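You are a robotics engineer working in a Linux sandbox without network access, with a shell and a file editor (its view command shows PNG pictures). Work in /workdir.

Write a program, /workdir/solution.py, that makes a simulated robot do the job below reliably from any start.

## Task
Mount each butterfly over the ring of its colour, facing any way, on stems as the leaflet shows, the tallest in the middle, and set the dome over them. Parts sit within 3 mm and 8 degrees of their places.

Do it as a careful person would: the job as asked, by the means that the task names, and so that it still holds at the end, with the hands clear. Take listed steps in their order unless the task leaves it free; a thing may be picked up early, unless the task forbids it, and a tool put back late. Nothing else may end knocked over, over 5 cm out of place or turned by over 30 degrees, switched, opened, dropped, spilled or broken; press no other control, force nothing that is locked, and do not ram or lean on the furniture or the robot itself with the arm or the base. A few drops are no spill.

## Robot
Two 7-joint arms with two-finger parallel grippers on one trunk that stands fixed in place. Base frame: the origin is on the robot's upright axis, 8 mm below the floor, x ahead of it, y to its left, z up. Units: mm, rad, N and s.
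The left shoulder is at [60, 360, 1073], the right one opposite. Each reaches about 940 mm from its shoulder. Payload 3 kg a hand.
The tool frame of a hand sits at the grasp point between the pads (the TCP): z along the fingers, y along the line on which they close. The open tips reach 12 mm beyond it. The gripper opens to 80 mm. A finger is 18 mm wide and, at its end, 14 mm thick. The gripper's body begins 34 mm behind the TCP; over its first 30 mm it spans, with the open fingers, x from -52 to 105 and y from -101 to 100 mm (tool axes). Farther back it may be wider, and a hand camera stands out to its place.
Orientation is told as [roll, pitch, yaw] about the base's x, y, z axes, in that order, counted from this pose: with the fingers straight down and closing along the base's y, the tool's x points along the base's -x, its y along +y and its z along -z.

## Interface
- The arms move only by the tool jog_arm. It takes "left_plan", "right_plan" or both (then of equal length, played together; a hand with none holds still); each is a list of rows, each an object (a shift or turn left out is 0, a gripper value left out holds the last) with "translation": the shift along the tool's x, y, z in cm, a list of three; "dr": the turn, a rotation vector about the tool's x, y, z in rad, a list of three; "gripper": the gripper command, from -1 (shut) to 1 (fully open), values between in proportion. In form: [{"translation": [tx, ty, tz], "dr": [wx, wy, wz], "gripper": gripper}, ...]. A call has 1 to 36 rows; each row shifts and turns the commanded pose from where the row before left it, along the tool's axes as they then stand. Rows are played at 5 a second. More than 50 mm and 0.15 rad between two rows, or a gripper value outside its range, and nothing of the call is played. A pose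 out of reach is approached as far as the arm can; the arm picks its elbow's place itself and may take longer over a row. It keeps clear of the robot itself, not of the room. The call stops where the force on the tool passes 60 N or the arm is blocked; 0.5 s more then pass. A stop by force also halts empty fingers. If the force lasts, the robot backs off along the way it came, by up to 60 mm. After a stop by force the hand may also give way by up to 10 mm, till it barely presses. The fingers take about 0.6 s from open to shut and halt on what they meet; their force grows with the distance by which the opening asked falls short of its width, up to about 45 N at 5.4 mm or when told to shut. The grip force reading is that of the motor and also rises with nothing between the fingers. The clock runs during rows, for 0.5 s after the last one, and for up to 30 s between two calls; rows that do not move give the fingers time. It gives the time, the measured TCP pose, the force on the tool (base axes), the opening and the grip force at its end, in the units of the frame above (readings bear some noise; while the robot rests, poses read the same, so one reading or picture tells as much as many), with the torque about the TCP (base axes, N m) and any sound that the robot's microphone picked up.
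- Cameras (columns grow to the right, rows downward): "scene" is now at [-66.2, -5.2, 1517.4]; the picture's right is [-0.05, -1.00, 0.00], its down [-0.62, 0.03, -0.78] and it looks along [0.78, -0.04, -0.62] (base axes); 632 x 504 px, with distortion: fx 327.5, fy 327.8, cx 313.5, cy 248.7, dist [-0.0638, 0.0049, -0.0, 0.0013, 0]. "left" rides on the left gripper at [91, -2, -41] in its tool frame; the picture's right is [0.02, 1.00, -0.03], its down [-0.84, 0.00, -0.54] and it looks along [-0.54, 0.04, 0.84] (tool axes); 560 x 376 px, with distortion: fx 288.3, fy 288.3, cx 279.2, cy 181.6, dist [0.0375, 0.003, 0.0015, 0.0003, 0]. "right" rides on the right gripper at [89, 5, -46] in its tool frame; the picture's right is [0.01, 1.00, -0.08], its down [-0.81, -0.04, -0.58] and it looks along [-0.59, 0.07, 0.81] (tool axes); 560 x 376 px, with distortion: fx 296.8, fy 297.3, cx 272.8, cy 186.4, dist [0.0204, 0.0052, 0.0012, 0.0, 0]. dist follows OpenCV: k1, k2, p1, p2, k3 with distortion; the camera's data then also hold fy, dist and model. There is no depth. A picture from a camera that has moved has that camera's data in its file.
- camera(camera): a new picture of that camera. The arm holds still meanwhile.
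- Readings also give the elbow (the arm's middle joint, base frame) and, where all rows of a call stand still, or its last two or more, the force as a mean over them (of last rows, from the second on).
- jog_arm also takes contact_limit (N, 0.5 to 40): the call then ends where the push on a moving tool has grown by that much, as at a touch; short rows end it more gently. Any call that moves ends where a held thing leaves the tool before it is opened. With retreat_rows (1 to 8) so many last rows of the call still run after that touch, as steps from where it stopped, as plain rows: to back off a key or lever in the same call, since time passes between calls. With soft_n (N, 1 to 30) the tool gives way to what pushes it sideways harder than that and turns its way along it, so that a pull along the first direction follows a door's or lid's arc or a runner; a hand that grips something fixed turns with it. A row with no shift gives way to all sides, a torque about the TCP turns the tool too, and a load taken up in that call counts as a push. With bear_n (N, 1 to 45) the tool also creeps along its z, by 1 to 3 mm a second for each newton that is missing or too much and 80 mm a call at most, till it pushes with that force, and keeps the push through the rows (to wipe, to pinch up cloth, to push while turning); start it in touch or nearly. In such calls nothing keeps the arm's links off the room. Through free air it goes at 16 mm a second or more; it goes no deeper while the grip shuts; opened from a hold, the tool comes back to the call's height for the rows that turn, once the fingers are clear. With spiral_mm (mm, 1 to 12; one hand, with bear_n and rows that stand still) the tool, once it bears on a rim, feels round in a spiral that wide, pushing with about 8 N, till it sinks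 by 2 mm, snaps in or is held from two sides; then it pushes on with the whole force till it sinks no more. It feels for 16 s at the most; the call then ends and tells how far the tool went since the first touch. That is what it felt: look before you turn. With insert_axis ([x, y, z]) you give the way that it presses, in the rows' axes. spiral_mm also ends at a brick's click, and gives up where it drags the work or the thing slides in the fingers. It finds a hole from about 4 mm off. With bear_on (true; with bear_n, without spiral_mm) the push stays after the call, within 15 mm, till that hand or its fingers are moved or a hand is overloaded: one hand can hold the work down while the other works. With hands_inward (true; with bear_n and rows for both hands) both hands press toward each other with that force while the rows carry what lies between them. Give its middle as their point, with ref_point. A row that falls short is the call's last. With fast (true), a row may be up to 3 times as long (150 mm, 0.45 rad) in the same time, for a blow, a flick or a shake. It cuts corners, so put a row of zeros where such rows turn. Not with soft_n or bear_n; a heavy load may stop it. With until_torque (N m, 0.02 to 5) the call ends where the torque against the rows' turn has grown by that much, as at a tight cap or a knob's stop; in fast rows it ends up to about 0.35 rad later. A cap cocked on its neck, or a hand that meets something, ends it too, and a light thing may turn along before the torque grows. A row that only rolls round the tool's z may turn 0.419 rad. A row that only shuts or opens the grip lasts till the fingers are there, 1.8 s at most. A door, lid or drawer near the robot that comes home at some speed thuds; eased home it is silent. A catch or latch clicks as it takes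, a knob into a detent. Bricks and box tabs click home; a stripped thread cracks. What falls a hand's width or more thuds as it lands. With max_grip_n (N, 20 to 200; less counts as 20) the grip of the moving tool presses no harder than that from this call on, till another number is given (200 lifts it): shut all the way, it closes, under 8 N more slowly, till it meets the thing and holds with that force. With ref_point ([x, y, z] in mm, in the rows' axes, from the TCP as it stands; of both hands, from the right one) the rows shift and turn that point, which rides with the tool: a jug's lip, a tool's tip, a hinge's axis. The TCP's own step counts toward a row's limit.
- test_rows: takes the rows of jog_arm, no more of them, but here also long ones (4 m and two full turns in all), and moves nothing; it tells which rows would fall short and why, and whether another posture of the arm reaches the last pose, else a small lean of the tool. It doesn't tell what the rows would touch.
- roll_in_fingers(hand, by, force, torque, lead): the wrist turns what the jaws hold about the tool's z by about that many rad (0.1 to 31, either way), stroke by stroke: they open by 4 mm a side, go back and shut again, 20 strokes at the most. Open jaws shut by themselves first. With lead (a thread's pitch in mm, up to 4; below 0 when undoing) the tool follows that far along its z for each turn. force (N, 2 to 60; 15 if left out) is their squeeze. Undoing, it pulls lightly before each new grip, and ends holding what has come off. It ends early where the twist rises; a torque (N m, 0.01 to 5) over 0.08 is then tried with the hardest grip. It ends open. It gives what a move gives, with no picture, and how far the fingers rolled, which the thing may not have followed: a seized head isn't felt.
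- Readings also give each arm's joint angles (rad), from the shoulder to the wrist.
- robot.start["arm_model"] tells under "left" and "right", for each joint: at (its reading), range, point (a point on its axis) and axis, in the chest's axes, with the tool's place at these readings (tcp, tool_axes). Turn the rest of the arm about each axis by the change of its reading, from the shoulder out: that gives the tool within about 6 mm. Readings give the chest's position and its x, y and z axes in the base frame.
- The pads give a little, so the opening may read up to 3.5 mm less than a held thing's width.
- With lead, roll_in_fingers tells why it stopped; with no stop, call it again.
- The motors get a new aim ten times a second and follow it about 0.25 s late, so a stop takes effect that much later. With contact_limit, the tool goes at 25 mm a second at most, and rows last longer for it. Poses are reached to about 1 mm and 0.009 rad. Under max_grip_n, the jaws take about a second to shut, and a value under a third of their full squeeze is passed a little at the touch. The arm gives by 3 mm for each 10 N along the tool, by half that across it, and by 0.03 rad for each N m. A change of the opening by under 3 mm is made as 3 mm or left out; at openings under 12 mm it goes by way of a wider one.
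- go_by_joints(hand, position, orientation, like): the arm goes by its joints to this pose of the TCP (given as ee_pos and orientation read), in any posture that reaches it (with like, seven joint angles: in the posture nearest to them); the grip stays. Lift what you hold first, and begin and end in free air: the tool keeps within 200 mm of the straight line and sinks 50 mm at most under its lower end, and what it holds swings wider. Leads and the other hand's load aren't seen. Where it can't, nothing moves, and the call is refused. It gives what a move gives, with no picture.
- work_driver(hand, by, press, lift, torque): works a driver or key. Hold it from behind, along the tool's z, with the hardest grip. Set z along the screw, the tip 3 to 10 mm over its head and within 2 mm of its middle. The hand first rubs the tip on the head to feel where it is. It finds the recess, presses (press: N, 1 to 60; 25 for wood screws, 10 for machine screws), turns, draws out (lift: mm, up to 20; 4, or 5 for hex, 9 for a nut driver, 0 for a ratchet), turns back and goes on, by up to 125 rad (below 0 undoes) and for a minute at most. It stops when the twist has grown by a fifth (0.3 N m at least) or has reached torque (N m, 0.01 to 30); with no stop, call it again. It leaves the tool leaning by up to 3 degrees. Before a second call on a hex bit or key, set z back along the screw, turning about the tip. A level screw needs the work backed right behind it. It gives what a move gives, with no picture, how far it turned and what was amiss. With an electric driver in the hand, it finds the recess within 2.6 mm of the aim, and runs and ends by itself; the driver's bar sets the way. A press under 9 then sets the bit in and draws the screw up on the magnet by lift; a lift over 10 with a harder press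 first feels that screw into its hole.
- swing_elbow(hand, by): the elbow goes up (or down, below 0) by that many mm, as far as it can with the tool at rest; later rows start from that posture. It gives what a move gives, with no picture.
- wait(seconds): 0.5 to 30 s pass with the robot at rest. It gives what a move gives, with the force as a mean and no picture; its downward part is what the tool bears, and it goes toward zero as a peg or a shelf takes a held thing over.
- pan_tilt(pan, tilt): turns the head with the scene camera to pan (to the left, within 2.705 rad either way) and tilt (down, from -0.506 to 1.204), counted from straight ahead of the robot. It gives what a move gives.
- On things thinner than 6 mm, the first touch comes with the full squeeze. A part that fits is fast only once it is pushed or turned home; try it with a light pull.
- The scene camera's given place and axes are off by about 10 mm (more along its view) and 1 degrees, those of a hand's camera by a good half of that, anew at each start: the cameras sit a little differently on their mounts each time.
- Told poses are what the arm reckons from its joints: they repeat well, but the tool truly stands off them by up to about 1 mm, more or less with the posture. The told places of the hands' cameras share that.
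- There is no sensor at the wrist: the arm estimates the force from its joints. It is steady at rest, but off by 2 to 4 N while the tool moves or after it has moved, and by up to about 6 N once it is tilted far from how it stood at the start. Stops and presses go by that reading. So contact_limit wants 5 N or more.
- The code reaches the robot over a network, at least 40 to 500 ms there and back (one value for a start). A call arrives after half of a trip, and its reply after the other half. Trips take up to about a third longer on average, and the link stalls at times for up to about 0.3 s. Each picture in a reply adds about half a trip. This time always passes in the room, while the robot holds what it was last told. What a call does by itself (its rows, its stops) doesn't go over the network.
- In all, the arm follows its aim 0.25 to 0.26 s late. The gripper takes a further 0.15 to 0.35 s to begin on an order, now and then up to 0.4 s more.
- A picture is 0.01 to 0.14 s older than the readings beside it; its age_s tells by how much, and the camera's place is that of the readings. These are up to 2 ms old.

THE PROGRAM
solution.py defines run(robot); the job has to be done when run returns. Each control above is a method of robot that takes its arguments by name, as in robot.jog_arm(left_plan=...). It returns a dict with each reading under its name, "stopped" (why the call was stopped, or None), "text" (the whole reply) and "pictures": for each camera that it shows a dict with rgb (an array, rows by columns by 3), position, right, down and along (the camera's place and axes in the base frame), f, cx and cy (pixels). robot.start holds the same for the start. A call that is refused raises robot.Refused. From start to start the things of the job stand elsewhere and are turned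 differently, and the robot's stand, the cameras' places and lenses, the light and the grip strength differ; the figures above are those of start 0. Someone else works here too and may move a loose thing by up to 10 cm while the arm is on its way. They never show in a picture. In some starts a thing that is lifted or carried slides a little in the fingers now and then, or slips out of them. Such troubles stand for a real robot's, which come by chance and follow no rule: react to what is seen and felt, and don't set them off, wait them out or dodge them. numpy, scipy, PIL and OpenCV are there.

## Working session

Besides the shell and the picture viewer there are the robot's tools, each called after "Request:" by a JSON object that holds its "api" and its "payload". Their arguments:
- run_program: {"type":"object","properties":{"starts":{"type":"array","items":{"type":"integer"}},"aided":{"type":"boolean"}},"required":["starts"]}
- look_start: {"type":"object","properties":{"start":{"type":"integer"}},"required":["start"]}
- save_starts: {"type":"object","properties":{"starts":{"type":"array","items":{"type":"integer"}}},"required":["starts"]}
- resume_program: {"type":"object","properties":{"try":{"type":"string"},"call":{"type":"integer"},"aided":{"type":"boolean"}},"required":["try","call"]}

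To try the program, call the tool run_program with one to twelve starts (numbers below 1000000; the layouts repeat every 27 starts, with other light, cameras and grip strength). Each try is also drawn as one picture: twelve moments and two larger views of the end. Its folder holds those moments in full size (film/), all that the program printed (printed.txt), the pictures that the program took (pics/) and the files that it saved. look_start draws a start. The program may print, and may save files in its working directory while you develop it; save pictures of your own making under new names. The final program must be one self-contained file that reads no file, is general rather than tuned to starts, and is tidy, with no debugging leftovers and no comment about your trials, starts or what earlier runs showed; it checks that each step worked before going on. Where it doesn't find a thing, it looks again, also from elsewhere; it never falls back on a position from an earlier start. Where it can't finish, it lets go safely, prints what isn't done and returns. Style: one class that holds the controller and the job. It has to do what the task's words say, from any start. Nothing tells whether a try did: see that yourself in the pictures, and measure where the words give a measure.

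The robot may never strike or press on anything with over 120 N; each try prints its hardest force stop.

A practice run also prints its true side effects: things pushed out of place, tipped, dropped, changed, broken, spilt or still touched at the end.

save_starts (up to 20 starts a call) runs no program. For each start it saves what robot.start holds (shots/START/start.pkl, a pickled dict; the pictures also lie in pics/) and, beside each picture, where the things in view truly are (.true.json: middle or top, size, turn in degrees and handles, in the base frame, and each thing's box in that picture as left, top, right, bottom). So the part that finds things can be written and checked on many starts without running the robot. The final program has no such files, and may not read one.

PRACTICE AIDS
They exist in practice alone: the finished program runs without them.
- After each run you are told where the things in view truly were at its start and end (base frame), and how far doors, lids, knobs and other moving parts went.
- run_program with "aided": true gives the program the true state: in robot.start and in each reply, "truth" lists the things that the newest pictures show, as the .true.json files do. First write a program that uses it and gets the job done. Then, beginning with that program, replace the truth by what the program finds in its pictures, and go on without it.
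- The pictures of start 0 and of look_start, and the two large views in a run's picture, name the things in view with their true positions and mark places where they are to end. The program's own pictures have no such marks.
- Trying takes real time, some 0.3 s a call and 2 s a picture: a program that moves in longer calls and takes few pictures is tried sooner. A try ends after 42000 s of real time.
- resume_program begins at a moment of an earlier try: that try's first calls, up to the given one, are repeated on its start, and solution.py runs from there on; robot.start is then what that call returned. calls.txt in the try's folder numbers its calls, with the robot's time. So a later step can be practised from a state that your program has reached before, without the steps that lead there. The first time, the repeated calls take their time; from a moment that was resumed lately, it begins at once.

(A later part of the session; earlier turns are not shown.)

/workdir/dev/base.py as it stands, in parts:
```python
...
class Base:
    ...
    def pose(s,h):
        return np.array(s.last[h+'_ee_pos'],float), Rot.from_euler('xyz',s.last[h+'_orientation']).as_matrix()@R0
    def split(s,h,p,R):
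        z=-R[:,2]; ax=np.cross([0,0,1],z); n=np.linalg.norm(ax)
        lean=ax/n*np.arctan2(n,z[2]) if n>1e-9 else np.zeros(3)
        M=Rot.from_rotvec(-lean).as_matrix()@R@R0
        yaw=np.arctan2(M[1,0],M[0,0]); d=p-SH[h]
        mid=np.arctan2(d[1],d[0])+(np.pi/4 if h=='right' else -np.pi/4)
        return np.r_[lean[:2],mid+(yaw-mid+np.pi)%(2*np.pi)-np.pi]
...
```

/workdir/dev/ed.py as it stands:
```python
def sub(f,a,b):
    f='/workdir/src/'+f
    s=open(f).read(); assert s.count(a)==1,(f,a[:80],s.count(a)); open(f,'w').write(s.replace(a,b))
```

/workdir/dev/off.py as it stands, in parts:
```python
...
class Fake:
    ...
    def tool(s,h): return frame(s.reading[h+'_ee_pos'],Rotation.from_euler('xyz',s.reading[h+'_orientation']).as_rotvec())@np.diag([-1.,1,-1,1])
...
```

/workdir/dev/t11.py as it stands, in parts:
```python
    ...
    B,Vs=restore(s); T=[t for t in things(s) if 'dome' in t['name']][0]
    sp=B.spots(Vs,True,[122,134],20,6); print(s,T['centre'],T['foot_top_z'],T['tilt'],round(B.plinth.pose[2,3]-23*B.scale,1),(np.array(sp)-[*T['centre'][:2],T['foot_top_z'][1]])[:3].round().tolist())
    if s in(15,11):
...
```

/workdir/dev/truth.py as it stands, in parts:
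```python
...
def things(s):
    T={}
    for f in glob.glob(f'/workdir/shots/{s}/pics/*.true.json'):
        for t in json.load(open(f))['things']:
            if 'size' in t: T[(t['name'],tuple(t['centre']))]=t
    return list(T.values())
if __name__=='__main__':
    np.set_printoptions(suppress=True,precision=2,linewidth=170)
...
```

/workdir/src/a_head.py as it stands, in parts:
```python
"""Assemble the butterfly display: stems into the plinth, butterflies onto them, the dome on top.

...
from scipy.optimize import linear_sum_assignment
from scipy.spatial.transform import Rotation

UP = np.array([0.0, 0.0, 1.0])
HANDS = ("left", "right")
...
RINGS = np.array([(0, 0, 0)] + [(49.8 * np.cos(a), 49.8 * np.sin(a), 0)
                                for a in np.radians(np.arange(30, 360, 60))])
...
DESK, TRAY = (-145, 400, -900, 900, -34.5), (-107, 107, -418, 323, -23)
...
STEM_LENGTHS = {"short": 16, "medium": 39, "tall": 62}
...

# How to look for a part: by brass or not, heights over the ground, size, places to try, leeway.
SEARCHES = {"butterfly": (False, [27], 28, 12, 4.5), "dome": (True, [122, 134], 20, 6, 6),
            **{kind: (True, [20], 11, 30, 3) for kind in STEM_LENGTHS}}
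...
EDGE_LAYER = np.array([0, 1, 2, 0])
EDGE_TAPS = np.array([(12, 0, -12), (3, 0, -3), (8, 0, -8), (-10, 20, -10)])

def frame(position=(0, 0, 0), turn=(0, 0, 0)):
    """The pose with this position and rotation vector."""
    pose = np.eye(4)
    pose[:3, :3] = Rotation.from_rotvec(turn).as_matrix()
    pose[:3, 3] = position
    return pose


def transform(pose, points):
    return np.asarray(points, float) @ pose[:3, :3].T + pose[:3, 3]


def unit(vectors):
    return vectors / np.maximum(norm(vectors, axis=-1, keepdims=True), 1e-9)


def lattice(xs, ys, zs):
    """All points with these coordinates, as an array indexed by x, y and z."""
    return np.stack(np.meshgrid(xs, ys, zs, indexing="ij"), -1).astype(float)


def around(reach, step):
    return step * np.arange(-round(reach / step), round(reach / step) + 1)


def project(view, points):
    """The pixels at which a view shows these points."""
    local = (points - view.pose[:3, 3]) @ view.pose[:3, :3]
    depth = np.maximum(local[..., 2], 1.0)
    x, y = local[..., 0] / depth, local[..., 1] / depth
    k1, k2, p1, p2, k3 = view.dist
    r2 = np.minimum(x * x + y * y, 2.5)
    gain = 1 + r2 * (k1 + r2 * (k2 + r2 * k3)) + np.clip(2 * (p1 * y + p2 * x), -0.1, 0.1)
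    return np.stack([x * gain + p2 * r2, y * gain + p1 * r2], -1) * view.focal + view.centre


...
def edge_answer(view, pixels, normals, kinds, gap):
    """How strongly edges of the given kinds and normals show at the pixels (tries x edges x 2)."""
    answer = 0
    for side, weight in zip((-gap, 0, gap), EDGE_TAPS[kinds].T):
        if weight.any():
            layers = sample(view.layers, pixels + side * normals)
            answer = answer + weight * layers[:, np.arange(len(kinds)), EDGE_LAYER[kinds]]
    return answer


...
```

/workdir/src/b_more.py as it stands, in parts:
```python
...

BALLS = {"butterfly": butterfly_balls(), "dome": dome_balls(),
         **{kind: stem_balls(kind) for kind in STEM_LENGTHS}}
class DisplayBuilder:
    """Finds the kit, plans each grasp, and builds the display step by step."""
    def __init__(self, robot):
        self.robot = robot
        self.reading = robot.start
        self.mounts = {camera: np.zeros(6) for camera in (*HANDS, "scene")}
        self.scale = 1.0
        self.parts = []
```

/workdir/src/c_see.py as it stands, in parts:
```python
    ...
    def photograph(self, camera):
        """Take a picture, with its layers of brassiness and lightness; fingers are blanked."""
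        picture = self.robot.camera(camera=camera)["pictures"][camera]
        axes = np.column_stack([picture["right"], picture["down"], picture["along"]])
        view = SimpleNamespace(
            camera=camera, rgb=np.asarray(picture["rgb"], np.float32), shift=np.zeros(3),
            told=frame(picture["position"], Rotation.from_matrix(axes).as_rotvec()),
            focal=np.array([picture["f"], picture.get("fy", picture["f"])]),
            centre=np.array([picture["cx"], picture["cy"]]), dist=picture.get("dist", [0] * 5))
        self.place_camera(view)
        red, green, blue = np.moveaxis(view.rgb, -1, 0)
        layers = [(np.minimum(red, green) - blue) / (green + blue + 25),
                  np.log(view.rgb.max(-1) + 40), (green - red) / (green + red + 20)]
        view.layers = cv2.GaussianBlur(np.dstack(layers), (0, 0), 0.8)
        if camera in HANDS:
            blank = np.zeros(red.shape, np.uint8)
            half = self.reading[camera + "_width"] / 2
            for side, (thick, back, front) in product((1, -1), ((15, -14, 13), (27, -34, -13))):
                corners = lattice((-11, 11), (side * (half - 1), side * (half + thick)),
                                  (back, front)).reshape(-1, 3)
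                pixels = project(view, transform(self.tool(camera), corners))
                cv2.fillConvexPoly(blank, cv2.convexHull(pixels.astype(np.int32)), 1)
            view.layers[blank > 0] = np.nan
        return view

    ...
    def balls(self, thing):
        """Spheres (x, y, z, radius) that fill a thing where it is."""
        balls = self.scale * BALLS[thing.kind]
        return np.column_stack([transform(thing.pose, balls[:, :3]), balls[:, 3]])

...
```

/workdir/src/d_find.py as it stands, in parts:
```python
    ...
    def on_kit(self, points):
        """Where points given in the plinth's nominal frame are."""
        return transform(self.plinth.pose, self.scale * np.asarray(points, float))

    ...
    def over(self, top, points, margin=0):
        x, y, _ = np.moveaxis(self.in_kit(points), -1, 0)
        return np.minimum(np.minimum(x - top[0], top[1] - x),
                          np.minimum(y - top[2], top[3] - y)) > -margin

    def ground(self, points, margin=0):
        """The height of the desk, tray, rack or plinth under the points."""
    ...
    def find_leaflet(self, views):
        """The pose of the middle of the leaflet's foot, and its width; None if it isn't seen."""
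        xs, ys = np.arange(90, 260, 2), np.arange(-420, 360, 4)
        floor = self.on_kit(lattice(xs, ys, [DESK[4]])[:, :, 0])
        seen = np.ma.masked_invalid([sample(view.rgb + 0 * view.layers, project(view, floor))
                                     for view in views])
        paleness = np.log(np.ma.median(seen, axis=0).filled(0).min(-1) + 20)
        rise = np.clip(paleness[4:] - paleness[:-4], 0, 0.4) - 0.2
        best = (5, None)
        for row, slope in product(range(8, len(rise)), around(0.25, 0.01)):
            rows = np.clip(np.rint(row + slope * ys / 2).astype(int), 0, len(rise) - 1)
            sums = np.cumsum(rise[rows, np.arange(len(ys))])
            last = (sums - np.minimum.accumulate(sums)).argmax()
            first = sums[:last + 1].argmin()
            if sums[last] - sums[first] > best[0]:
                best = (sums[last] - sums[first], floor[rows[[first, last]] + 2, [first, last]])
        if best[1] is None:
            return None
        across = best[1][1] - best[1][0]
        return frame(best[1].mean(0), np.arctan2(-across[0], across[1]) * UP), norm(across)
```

View /workdir/pics/a.png

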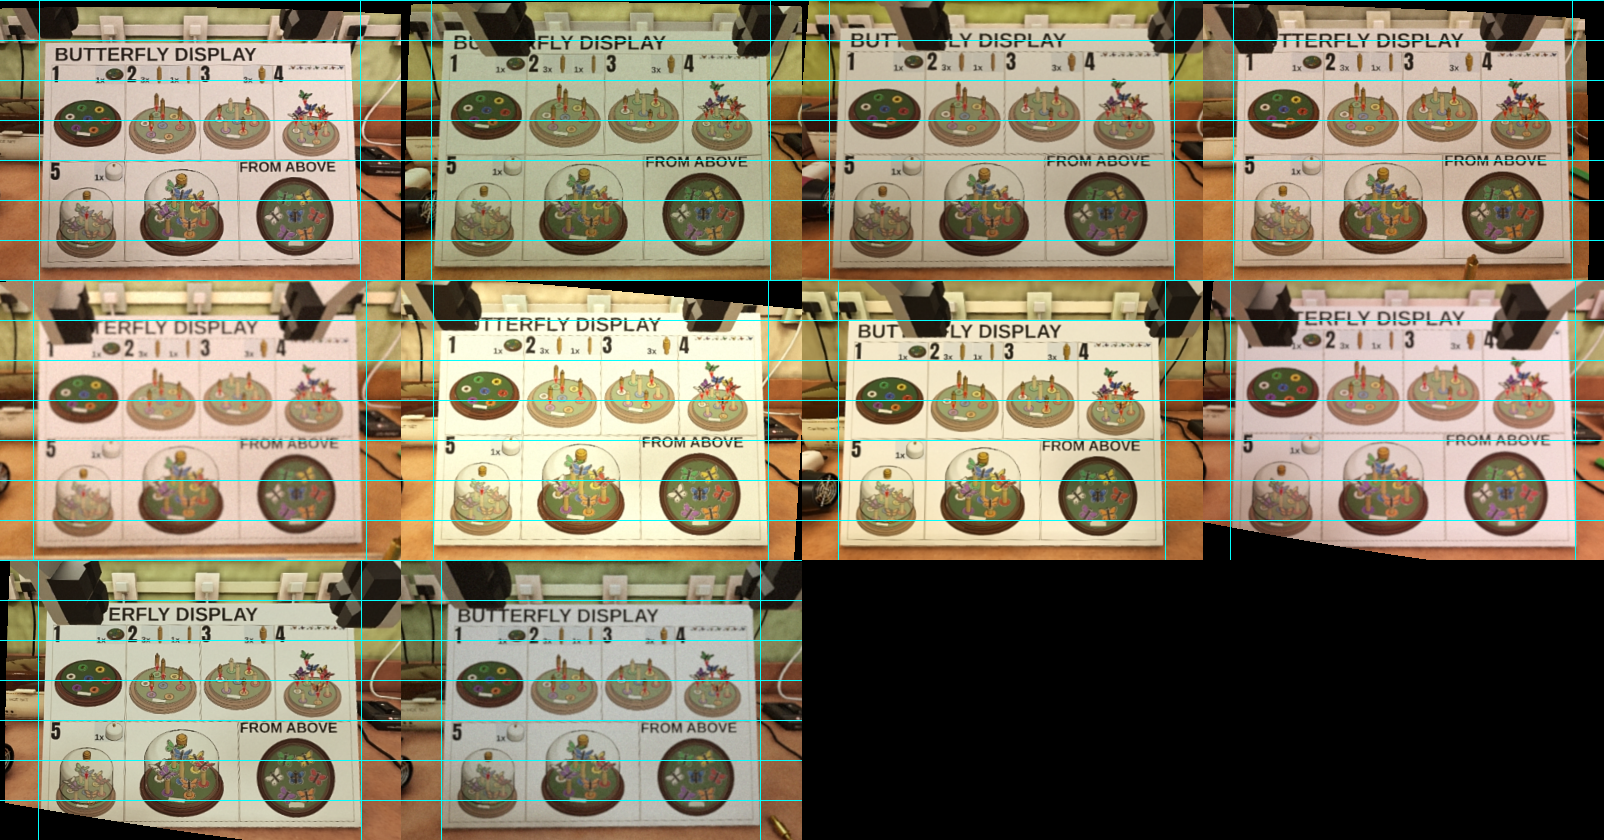

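```bash
cd /workdir/dev; python - <<'E'
from ed import sub
sub('a_head.py','(-10, 20, -10)])','(-15, 30, -15)])\nEDGE_GAPS = np.array([1, 1, 1, 2])')
sub('a_head.py','pixels + side * normals)','pixels + side * EDGE_GAPS[kinds, None] * normals)')
sub('a_head.py','from scipy.spatial.transform','from scipy.spatial.distance import cdist\nfrom scipy.spatial.transform')
sub('a_head.py','''
# How to look for a part''','''LEAFLET_LEAN, LEAFLET_ASPECT = 0.47, 0.72
CLUTTER_FREE, CLUTTER_HEIGHT = (-400, 150, -490, 430), 35

# How to hold a part: its width, the play of each open finger, and the heights to take it at.
GRIPS = {"short": (11.5, 6, (11, 14)), "medium": (11.5, 6, (27, 36)), "tall": (11.5, 6, (48, 58)),
         "butterfly": (32, 5, (15,)), "dome": (23.5, 12, (131,))}

# The robot. Boxes are (x from, to, |y| from, to, z from, to) in the tool's frame; the fingers'
# count from the pads' faces and the camera's from its lens.
DOWNWARD = np.diag([-1.0, 1.0, -1.0, 1.0])
UPPER_ARM, FOREARM, FOREARM_KINK, WRIST_OFFSET, HAND_LENGTH, REACH = 326.6, 392.8, 0.21, 88, 207, 711
FINGER_BOXES = np.array([(-9, 9, 0, 14, -14, 12), (-10.5, 10.5, 0, 26, -34, -14)])
HAND_BOXES = np.array([(-21, 21, -102, 102, -80, -34), (-32, 32, -102, 102, -103, -80),
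                       (-52, -21, -17, 17, -82, -44), (21, 80, -15, 15, -100, -64),
                       (-50, 50, -90, 90, -260, -103)])
CAMERA_BOX = np.array([(-18, 24, -28, 28, -42, 1)])
PAD_POINT = 7
PARKED = {"left": (300, 600, 1180), "right": (300, -600, 1180)}

# How to look for a part''')
sub('b_more.py','''        self.parts = []
''','''        self.parts = []
        self.plinth = None
        self.leaflet = np.zeros((0, 4))
        self.held = None
        self.working = None
        self.aims = {hand: self.tool(hand) for hand in HANDS}
        self.shoulders, self.lenses = {}, {}
        for hand in HANDS:
            self.shoulders[hand] = np.add(robot.start["chest position"], np.dot(
                robot.start["arm_model"][hand]["point"][0], robot.start["chest axes"]))
            self.lenses[hand] = inv(self.aims[hand]) @ camera_pose(robot.start["pictures"][hand])
''')
sub('c_see.py','''        axes = np.column_stack([picture["right"], picture["down"], picture["along"]])
''','')
sub('c_see.py','''told=frame(picture["position"], Rotation.from_matrix(axes).as_rotvec()),''','''told=camera_pose(picture),''')
sub('a_head.py','''def project(view''','''def camera_pose(picture):
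    axes = np.column_stack([picture["right"], picture["down"], picture["along"]])
    return frame(picture["position"], Rotation.from_matrix(axes).as_rotvec())


def project(view''')
sub('a_head.py','''def lattice(''','''def dot(first, second):
    return (first * second).sum(-1, keepdims=True)


def raised(pose, height):
    return frame(height * UP) @ pose


def lattice(''')
sub('d_find.py','''        """The pose of the middle of the leaflet's foot, and its width; None if it isn't seen."""''','''        """Find the leaflet by the pale line of its foot, to keep the hands off it."""''')
sub('d_find.py','''        if best[1] is None:
            return None
        across = best[1][1] - best[1][0]
        return frame(best[1].mean(0), np.arctan2(-across[0], across[1]) * UP), norm(across)
''','''        if best[1] is not None:
            self.leaflet = leaflet_balls(*best[1])
''')
sub('b_more.py','''BALLS = {''','''def leaflet_balls(right, left):
    """Spheres just behind the face of the leaflet that stands between two points."""
    across, width = left - right, norm(left - right)
    foot = frame((left + right) / 2, np.arctan2(-across[0], across[1]) * UP)
    face = lattice([6], around(width / 2 - 5, 14), np.arange(5, LEAFLET_ASPECT * width, 14))
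    points = transform(foot @ frame(turn=(0, LEAFLET_LEAN, 0)), face.reshape(-1, 3))
    return np.column_stack([points, np.full(len(points), 14)])


BALLS = {''')
E
cat > ../src/e_plan.py <<'E'
    # ---- Planning -----------------------------------------------------------------------------

    def posture(self, hand, tools):
        """For tool poses, with the elbow up: the reach to spare, and the wrist's bend and roll."""
        x, z = tools[..., :3, 0], tools[..., :3, 2]
        flange = tools[..., :3, 3] - HAND_LENGTH * z - self.shoulders[hand]
        forearm = unit(flange)
        for _ in range(4):
            outward = unit(forearm - z * dot(forearm, z))
            wrist = flange - WRIST_OFFSET * outward
            span, line = norm(wrist, axis=-1, keepdims=True), unit(wrist)
            cosine = (span ** 2 + FOREARM ** 2 - UPPER_ARM ** 2) / (2 * span * FOREARM)
            dip = FOREARM_KINK + np.arccos(np.clip(cosine, -1, 1))
            forearm = line * np.cos(dip) + unit(line * line[..., 2:] - UP) * np.sin(dip)
        bend = np.arccos(dot(forearm, z)) * (dot(outward, line) > 0)
        roll = np.arctan2(dot(np.cross(outward, x), z), -dot(outward, x))
        roll = (roll * (1 if hand == "right" else -1) + 2.36) % (2 * np.pi) - 2.36
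        return REACH - span[..., 0], bend[..., 0], roll[..., 0]

    def effort(self, hand, tools):
        """How awkward tool poses are for an arm; infinite where it can't take them."""
        spare, bend, roll = self.posture(hand, tools)
        effort = (np.maximum(1 - spare / 25, 0) ** 2 + 0.15 * roll ** 2
                  + 8 * np.maximum(0.55 - bend, 0) ** 2)
        return np.where((spare > 0) & (bend > 0.3) & (-1.8 < roll) & (roll < 3.4), effort, np.inf)

    def obstacles(self, *but):
        return np.vstack([self.leaflet] + [self.balls(part) for part in self.parts
                                           if not any(part is other for other in but)])

    def clearance(self, hand, tool, opening, obstacles):
        """The least gap between the hand and the obstacles or, but for its fingers, the ground."""
        lens = np.repeat(self.lenses[hand][:3, 3] * (1, 0, 1), 2)
        boxes = np.vstack([FINGER_BOXES + np.repeat((0, opening / 2, 0), 2), HAND_BOXES,
                           CAMERA_BOX + lens])
        middles, halves = (boxes[:, 1::2] + boxes[:, ::2]) / 2, (boxes[:, 1::2] - boxes[:, ::2]) / 2
        near = obstacles[norm(obstacles[:, :3] - transform(tool, -110 * UP), axis=1) < 220]
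        local = transform(inv(tool), near[:, :3])
        local[:, 1] = abs(local[:, 1])
        gaps = norm(np.maximum(abs(local[:, None] - middles) - halves, 0), axis=-1) - near[:, 3:]
        skin = lattice((-1, 1), around(1, 0.25), (-1, 1)).reshape(-1, 1, 3)
        skin = transform(tool, middles[1:] + halves[1:] * skin)
        floor = self.ground(skin, 4) + CLUTTER_HEIGHT * ~self.over(CLUTTER_FREE, skin)
        heights = (skin[..., 2] - floor)[self.over(DESK, skin, 30)]
        return min(gaps.min(initial=99), heights.min(initial=99))

    def approach_cost(self, hand, tool, opening, obstacles):
        """The cost of coming straight down to a tool pose; infinite if that can't be done."""
        cost = float(self.effort(hand, np.array([tool, raised(tool, 45)])).max())
        gap = 99
        for height in (0, 12, 28, 60, 120):
            if np.isfinite(cost) and gap > 2.5:
                gap = min(gap, self.clearance(hand, raised(tool, height), opening, obstacles))
        return cost + 4 * max(1 - gap / 12, 0) ** 2 if gap > 2.5 else np.inf

    def hidden_share(self, hand, tool, part, obstacles):
        """The share of a part that obstacles overlap in the view from above a grasp."""
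        eye = (raised(tool, 35) @ self.lenses[hand])[:3, 3]
        others = obstacles[len(self.leaflet):]
        depth = unit(self.balls(part)[:, :3] - eye) @ (others[:, :3] - eye).T
        miss = ((others[:, :3] - eye) ** 2).sum(1) - depth ** 2
        return (miss < (others[:, 3] + 4) ** 2).any(1).mean()

    def plan(self, part, start, goal, seat=None):
        """The cheapest way for one hand to take a part at one pose and put it at another.

        The part may arrive turned any way about the upright. None if there is no way.
        """
        width, play, heights = GRIPS[part.kind]
        opening = self.scale * width + 2 * play
        obstacles = self.obstacles(part, seat)
        turns = [frame(turn=angle * UP) for angle in np.radians(np.arange(0, 360, 10))]
        spins = turns if part.kind != "butterfly" and start[2, 2] > 0.9 else turns[::18]
        goals = [frame(goal[:3, 3]) @ turn @ frame(-goal[:3, 3]) @ goal for turn in turns]
        options = sorted((2.5 * tilt ** 2 + 0.5 * abs(tilt) + 0.4 * rank
                          + 0.3 * (hand != self.working), hand, tilt, height)
                         for hand, tilt, (rank, height)
                         in product(HANDS, np.radians(around(130, 5)), enumerate(heights))
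                         if abs(tilt) < 0.9 or start[2, 2] < 0.9)
        best = SimpleNamespace(cost=np.inf)
        for cost, hand, tilt, height in options:
            grip = frame(self.scale * height * UP, (0, tilt, 0)) @ DOWNWARD @ frame(-PAD_POINT * UP)
            ends = []
            for poses, wide in ((start @ spins, opening), (goals, opening - play)):
                tools, least, chosen = poses @ grip, best.cost - cost, None
                efforts = self.effort(hand, tools)
                for index in np.argsort(efforts):
                    if efforts[index] < least and tools[index][2, 2] < -0.2:
                        price = self.approach_cost(hand, tools[index], wide, obstacles)
                        if price < least and not ends:
                            price += self.hidden_share(hand, tools[index], part, obstacles)
                        if price < least:
                            least, chosen = price, tools[index]
                if chosen is None:
                    break
                ends.append(chosen)
                cost += least
            else:
                best = SimpleNamespace(cost=cost, hand=hand, part=part, grip=grip, opening=opening,
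                                       pick=ends[0], place=ends[1])
        return best if np.isfinite(best.cost) else None

E
cat > t13.py <<'E'
from off import *
PEG=np.array([(-69,-385),(5,-346),(-69,-306),(5,-267),(-69,-227),(5,-188),(-69,-149)])
def world(s):
    T=things(s); B=DisplayBuilder(Fake([{'read':{}}])); g=lambda n:[t for t in T if n in t['name']]
    F=np.array(sorted([t['centre'][:2] for t in g('enamel')],key=lambda x:x[1]))
    a=PEG@[1,1j]; b=F@[1,1j]; k=np.vdot(a-a.mean(),b-b.mean())/np.vdot(a-a.mean(),a-a.mean()); o=b.mean()-k*a.mean()
    B.scale=sc=abs(k); z=g('enamel')[0]['foot_top_z'][0]+15.3*sc
    B.plinth=SimpleNamespace(kind='plinth',pose=frame((o.real,o.imag,z),np.angle(k)*UP))
    B.leaflet=leaflet_balls(B.on_kit((140,-250,-34.5)),B.on_kit((140,170,-34.5)))
    for t in T:
        n=t['name'].split()[0]; p=(*t['centre'][:2],t['foot_top_z'][0])
        if n in STEM_LENGTHS and t['tilt']<45: B.parts.append(SimpleNamespace(kind=n,pose=raised(frame(p),12*sc)))
        if n=='enamel': B.parts.append(SimpleNamespace(kind='butterfly',pose=frame(p,np.radians(t['yaw'])*UP)))
        if n=='display': B.parts.append(SimpleNamespace(kind='dome',pose=frame(np.array(t['centre'])-72*sc*UP)))
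    return B
if __name__=='__main__':
  for s in range(1,28):
    try: B=world(s)
    except Exception as e: print(s,'skip');continue
    t0=time.time(); o=''
    for kind,rings,h in (('medium',(1,3,5),0),('tall',(0,),0),('short',(6,2,4),0),('butterfly',(6,2,4),16),('butterfly',(1,3,5),39),('butterfly',(0,),62),('dome',(0,),-8)):
        for r in rings:
            goal=frame(B.on_kit(RINGS[r]+h*UP)); C=[p for p in B.parts if p.kind==kind and not hasattr(p,'done')]
            if kind=='butterfly': C=C[:1]
            if not C: continue
            P=[q for q in (B.plan(p,p.pose,goal) for p in C) if q]
            if P:
                q=min(P,key=lambda q:q.cost); p=q.part; B.working=q.hand; o+=f" {kind[0]}{q.hand[0].upper()}{q.cost:.0f}/{np.degrees(np.arctan2(-q.grip[0,2],-q.grip[2,2])):.0f}"
            else: p=C[0]; o+=f" {kind[0]}XXX"
            p.pose=goal; p.done=1
    print(s,B.plinth.pose[:2,3].round(),o.replace('/0','').replace('/-0',''),round(time.time()-t0))
E
python -W ignore t13.py;python -W ignore t12.py | cut -c1-60
```

```text
1 [817. 149.]  mL5/45 mR3/-35 mR1/-30 tL0/-5 sXXX sXXX sR1/-25 bXXX bXXX bR2/-20 bL2/-10 bR3/-35 bL1/-15 bL0/-5 dL0/-10 3
2 [796.  66.]  mR3/-35 mR1/-15 mR0/-10 tR1/-20 sXXX sL7/25 bL3/-15 bL1/10 bL1/-5 bR4/35 bR1/-20 bR1/-15 bR1/-25 dL0/-10 4
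3 [751.  15.]  mR1/-15 mR0/-5 mR0 tR0/-5 sR2/-10 sR2/-10 sR0/-15 bR1/-15 bR2/20 bR0/-5 bR1/-20 bR0 bR0 bR0/-5 dL0/-5 3
4 [746. 157.]  mL1/-20 mR1/-20 mR0/-15 tR1/-25 sL1/5 sL1/10 sR1/-20 bL0 bL4/35 bL0/-5 bL1/-15 bL0/-10 bR1/-15 bR1/-25 dL0 4
5 [791.  49.]  mR2/-30 mR0/-15 mR0/-10 tR0/-20 sXXX sXXX sR0/-15 bXXX bL4/35 bR1/-5 bR3/35 bR1/-15 bR0/-10 bR1/-20 dL1/-15 4
6 [694. 124.]  mL0 mR1/-5 mR0/-5 tR0/-10 sR2/-10 sR2/-10 sR1/-15 bL1/-5 bR2/30 bR0 bL0 bL0 bL0 bL0 dL0 3
7 [665. 429.]  mL0 mL0 mL0 tL0 sL0/10 sL1/-15 sL2/-25 bL0/5 bL1/5 bL0 bL0 bL0 bL0 bL0 dL0 2
8 [672. 116.]  mR1/-15 mR0 mR0/5 tR0/-5 sL1/10 sL1/-15 sR1/-15 bL1/-5 bL1/-5 bL0/-5 bL0 bR0 bR0 bL0 dL0 4
9 [729. 110.]  mL0/-5 mR0/-10 mR1/10 tR0/-15 sL1/5 sL3/35 sR1/-15 bL1 bL1/-15 bR1/-5 bL1/-20 bL0/-5 bL0 bL0 dL0 4
10 [689. 415.]  mL0/-5 mL0/-10 mL1/-25 tL0 sL1/10 sL1/-15 sL1/-15 bL0 bL1/15 bL0/-5 bL0 bL0 bL0 bL0 dL0 3
11 [722. 136.]  mR2/-30 mR0/-10 mR0/-5 tL0 sL1/5 sL1/-15 sR1/-15 bL2/-10 bL1/15 bL0/-5 bL0 bR1/-10 bR0/-5 bL0 dL0 5
12 [673. 426.]  mL0 mL0 mL0/-5 tL1/-15 sL0/10 sL1/10 sL2/35 bL0/5 bL1/5 bL0 bL0 bL0 bL0 bL0 dL0 2
13 [719.  98.]  mR1/-20 mR0/-5 mR0/-5 tR0/-10 sL1/5 sL2/25 sR1/-15 bL1/-10 bR3/-20 bR0/-5 bR1/-25 bR0/-5 bR0 bR1/-10 dL0 4
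14 [796.  10.]  mR2/-30 mR0/-10 mR0/-5 tR0/-15 sXXX sXXX sR0/-15 bR2/-20 bL2/25 bR1/-5 bR3/30 bR1/-10 bR0/-5 bR1/-15 dL1/-15 4
15 [665. 183.]  mL1/-10 mR0/-5 mR0/-5 tR0/-10 sL1/5 sL2/30 bL2/25 bL0/-5 bL0/-5 bL0 bL0 bL0/-10 bL0 dL0 2
16 [771.  25.]  mR1/-25 mR0/-5 mR0/-5 tR0/-10 sR3/-15 sR4/-15 sR1/-15 bR2/-20 bL1 bR1/-5 bR2/-20 bR0/-5 bR0/-5 bR0/-10 dL0/-10 6
17 [719. -58.]  mR0 mR0 mR0 tR0 sR1/20 sR1/5 sR1/-15 bR0/5 bR0/5 bR0/-5 bR0 bR0 bR0 bR0/5 dL0/-10 3
18 [737.  95.]  mL1/-25 mR0/-10 mR0/-5 tR0/-10 sL1 sXXX sR1/-15 bL1/-5 bL1/-20 bR0 bL0/-5 bL0 bL0 bL1/-20 dL0 4
19 [691.  68.]  mR1/-10 mR0 mR0/5 tR0 sL1/10 sL1/10 sR1/-15 bR0 bL1 bL0 bL0/-15 bL0 bL1/-10 bL0 dL0 3
20 [672. 298.]  mL0 mL0/5 mL1/-15 tL0 sL1/10 sL1/-15 sL1/-15 bL0 bL0/10 bL0 bL0 bL0 bL0 bL0 dL0 3
21 [657. 165.]  mL0/-5 mR0/-5 mR0 tR0/-10 sL1/10 sL1/-15 sR1/-15 bL0 bL1 bR1 bL0 bL0/-5 bL0 bL0 dL0 3
22 [705.  -6.]  mR0/-5 mR0 mR0/-5 tR0 sR1/20 sL1/-15 sR1/-15 bR0/5 bR0 bR0/-5 bR0/-5 bR0 bR0 bR0/5 dL0 4
23 [790.  27.]  mR2/-30 mR0/-10 mR0/-10 tR0/-15 sXXX sL1/-15 bR4/-25 bR4/35 bR0 bR2/-30 bR1/-10 bR1/-5 bR1/-15 dL1/-20 3
24 [738. 166.]  mL0 mR1/-20 mR0/-15 tR1/-25 sL2/-5 sL2/25 sR1/-15 bL1 bL1/-5 bL0/-5 bL0 bR1/-20 bL1/-5 bL0/5 dL0 4
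25 [756.  75.]  mL1/-10 mR0/-10 mR0/-5 tR0/-15 sR4/30 sXXX sR0/-15 bL1/-5 bL1 bR1 bL1/-10 bR1/-15 bR0/-5 bR1/-15 dL1/-15 4
26 [652. 241.]  mL0/-5 mR1/-15 mR0/-10 tR1/-20 sL1/10 sL1/10 sR1/-15 bL0 bL0 bL0 bL1/-10 bL0/-5 bL0 bL0/10 dL0 3
27 [815.  40.]  mL1/-25 mR1/-20 mR1/-15 tR1/-25 sXXX sXXX sR0/-15 bXXX bXXX bR0/-10 bR5/35 bR1/-20 bR1/-15 bR2/-20 dL1/-15 4Traceback (most recent call last):
  File "/workdir/dev/t12.py", line 10, in <module>
    P,w=B.find_leaflet(Vs)
    ^^^
TypeError: cannot unpack non-iterable NoneType object
```

```bash
cd /workdir/dev; cat > t14.py <<'E'
from t13 import *
H={0:62,1:39,3:39,5:39,2:16,4:16,6:16}; K={62:'tall',39:'medium',16:'short'}
sol.GRIPS['short']=(11.5,6,(11,14,16.5))
for s in (1,2,5,14,18,23,25,27):
    B=world(s); F=[p for p in B.parts if p.kind=='butterfly']; F.sort(key=lambda p:-p.pose[1,3]); D=[p for p in B.parts if p.kind=='dome']
    St={r:SimpleNamespace(kind=K[h],pose=frame(B.on_kit(RINGS[r]))) for r,h in H.items()}
    f=lambda q:'X' if q is None else str(min(9,round(q.cost)))
    o=''
    for r in (6,2,1):
        goal=frame(B.on_kit(RINGS[r]+H[r]*UP)); o+=f' | r{r} '
        for full in (1,0):
            B.parts=F+D+(list(St.values()) if full else [St[r]])
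            o+=''.join(f(B.plan(p,p.pose,goal)) for p in F)+' '
        if r!=1:
            B.parts=F+D+list(St.values()); p=St[r]
            o+='stem '+''.join(f(B.plan(p,frame(B.on_kit(q)),p.pose)) for q in ((79,-139,-9),(-95,-90,-11),(-95,90,-11)))
    print(s,o)
E
python -W ignore t14.py
```

```text
1  | r6 3X2X2XX 121X1X4 stem X33 | r2 121X1X4 121X1X4 stem 411 | r1 231X1X5 121X1X4 
2  | r6 453X33X 1212222 stem 934 | r2 1X1X3XX 1313223 stem X15 | r1 2315234 1314233 
5  | r6 453X53X 1212212 stem X34 | r2 132X4XX 1313222 stem 511 | r1 2313323 1313323 
14  | r6 2223323 1111111 stem XXX | r2 2334333 1222212 stem X22 | r1 2333323 2333323 
18  | r6 1112122 1111011 stem 411 | r2 1112142 1111011 stem 211 | r1 1112021 1112021 
23  | r6 5444424 1121111 stem XXX | r2 2434444 1222212 stem X11 | r1 2333323 1333323 
25  | r6 1212122 1111111 stem 412 | r2 1213143 1112112 stem 211 | r1 1212122 1112122 
27  | r6 XXXXX4X 3333323 stem XXX | r2 2XXXXXX 1333323 stem X22 | r1 2555544 2555534 
```

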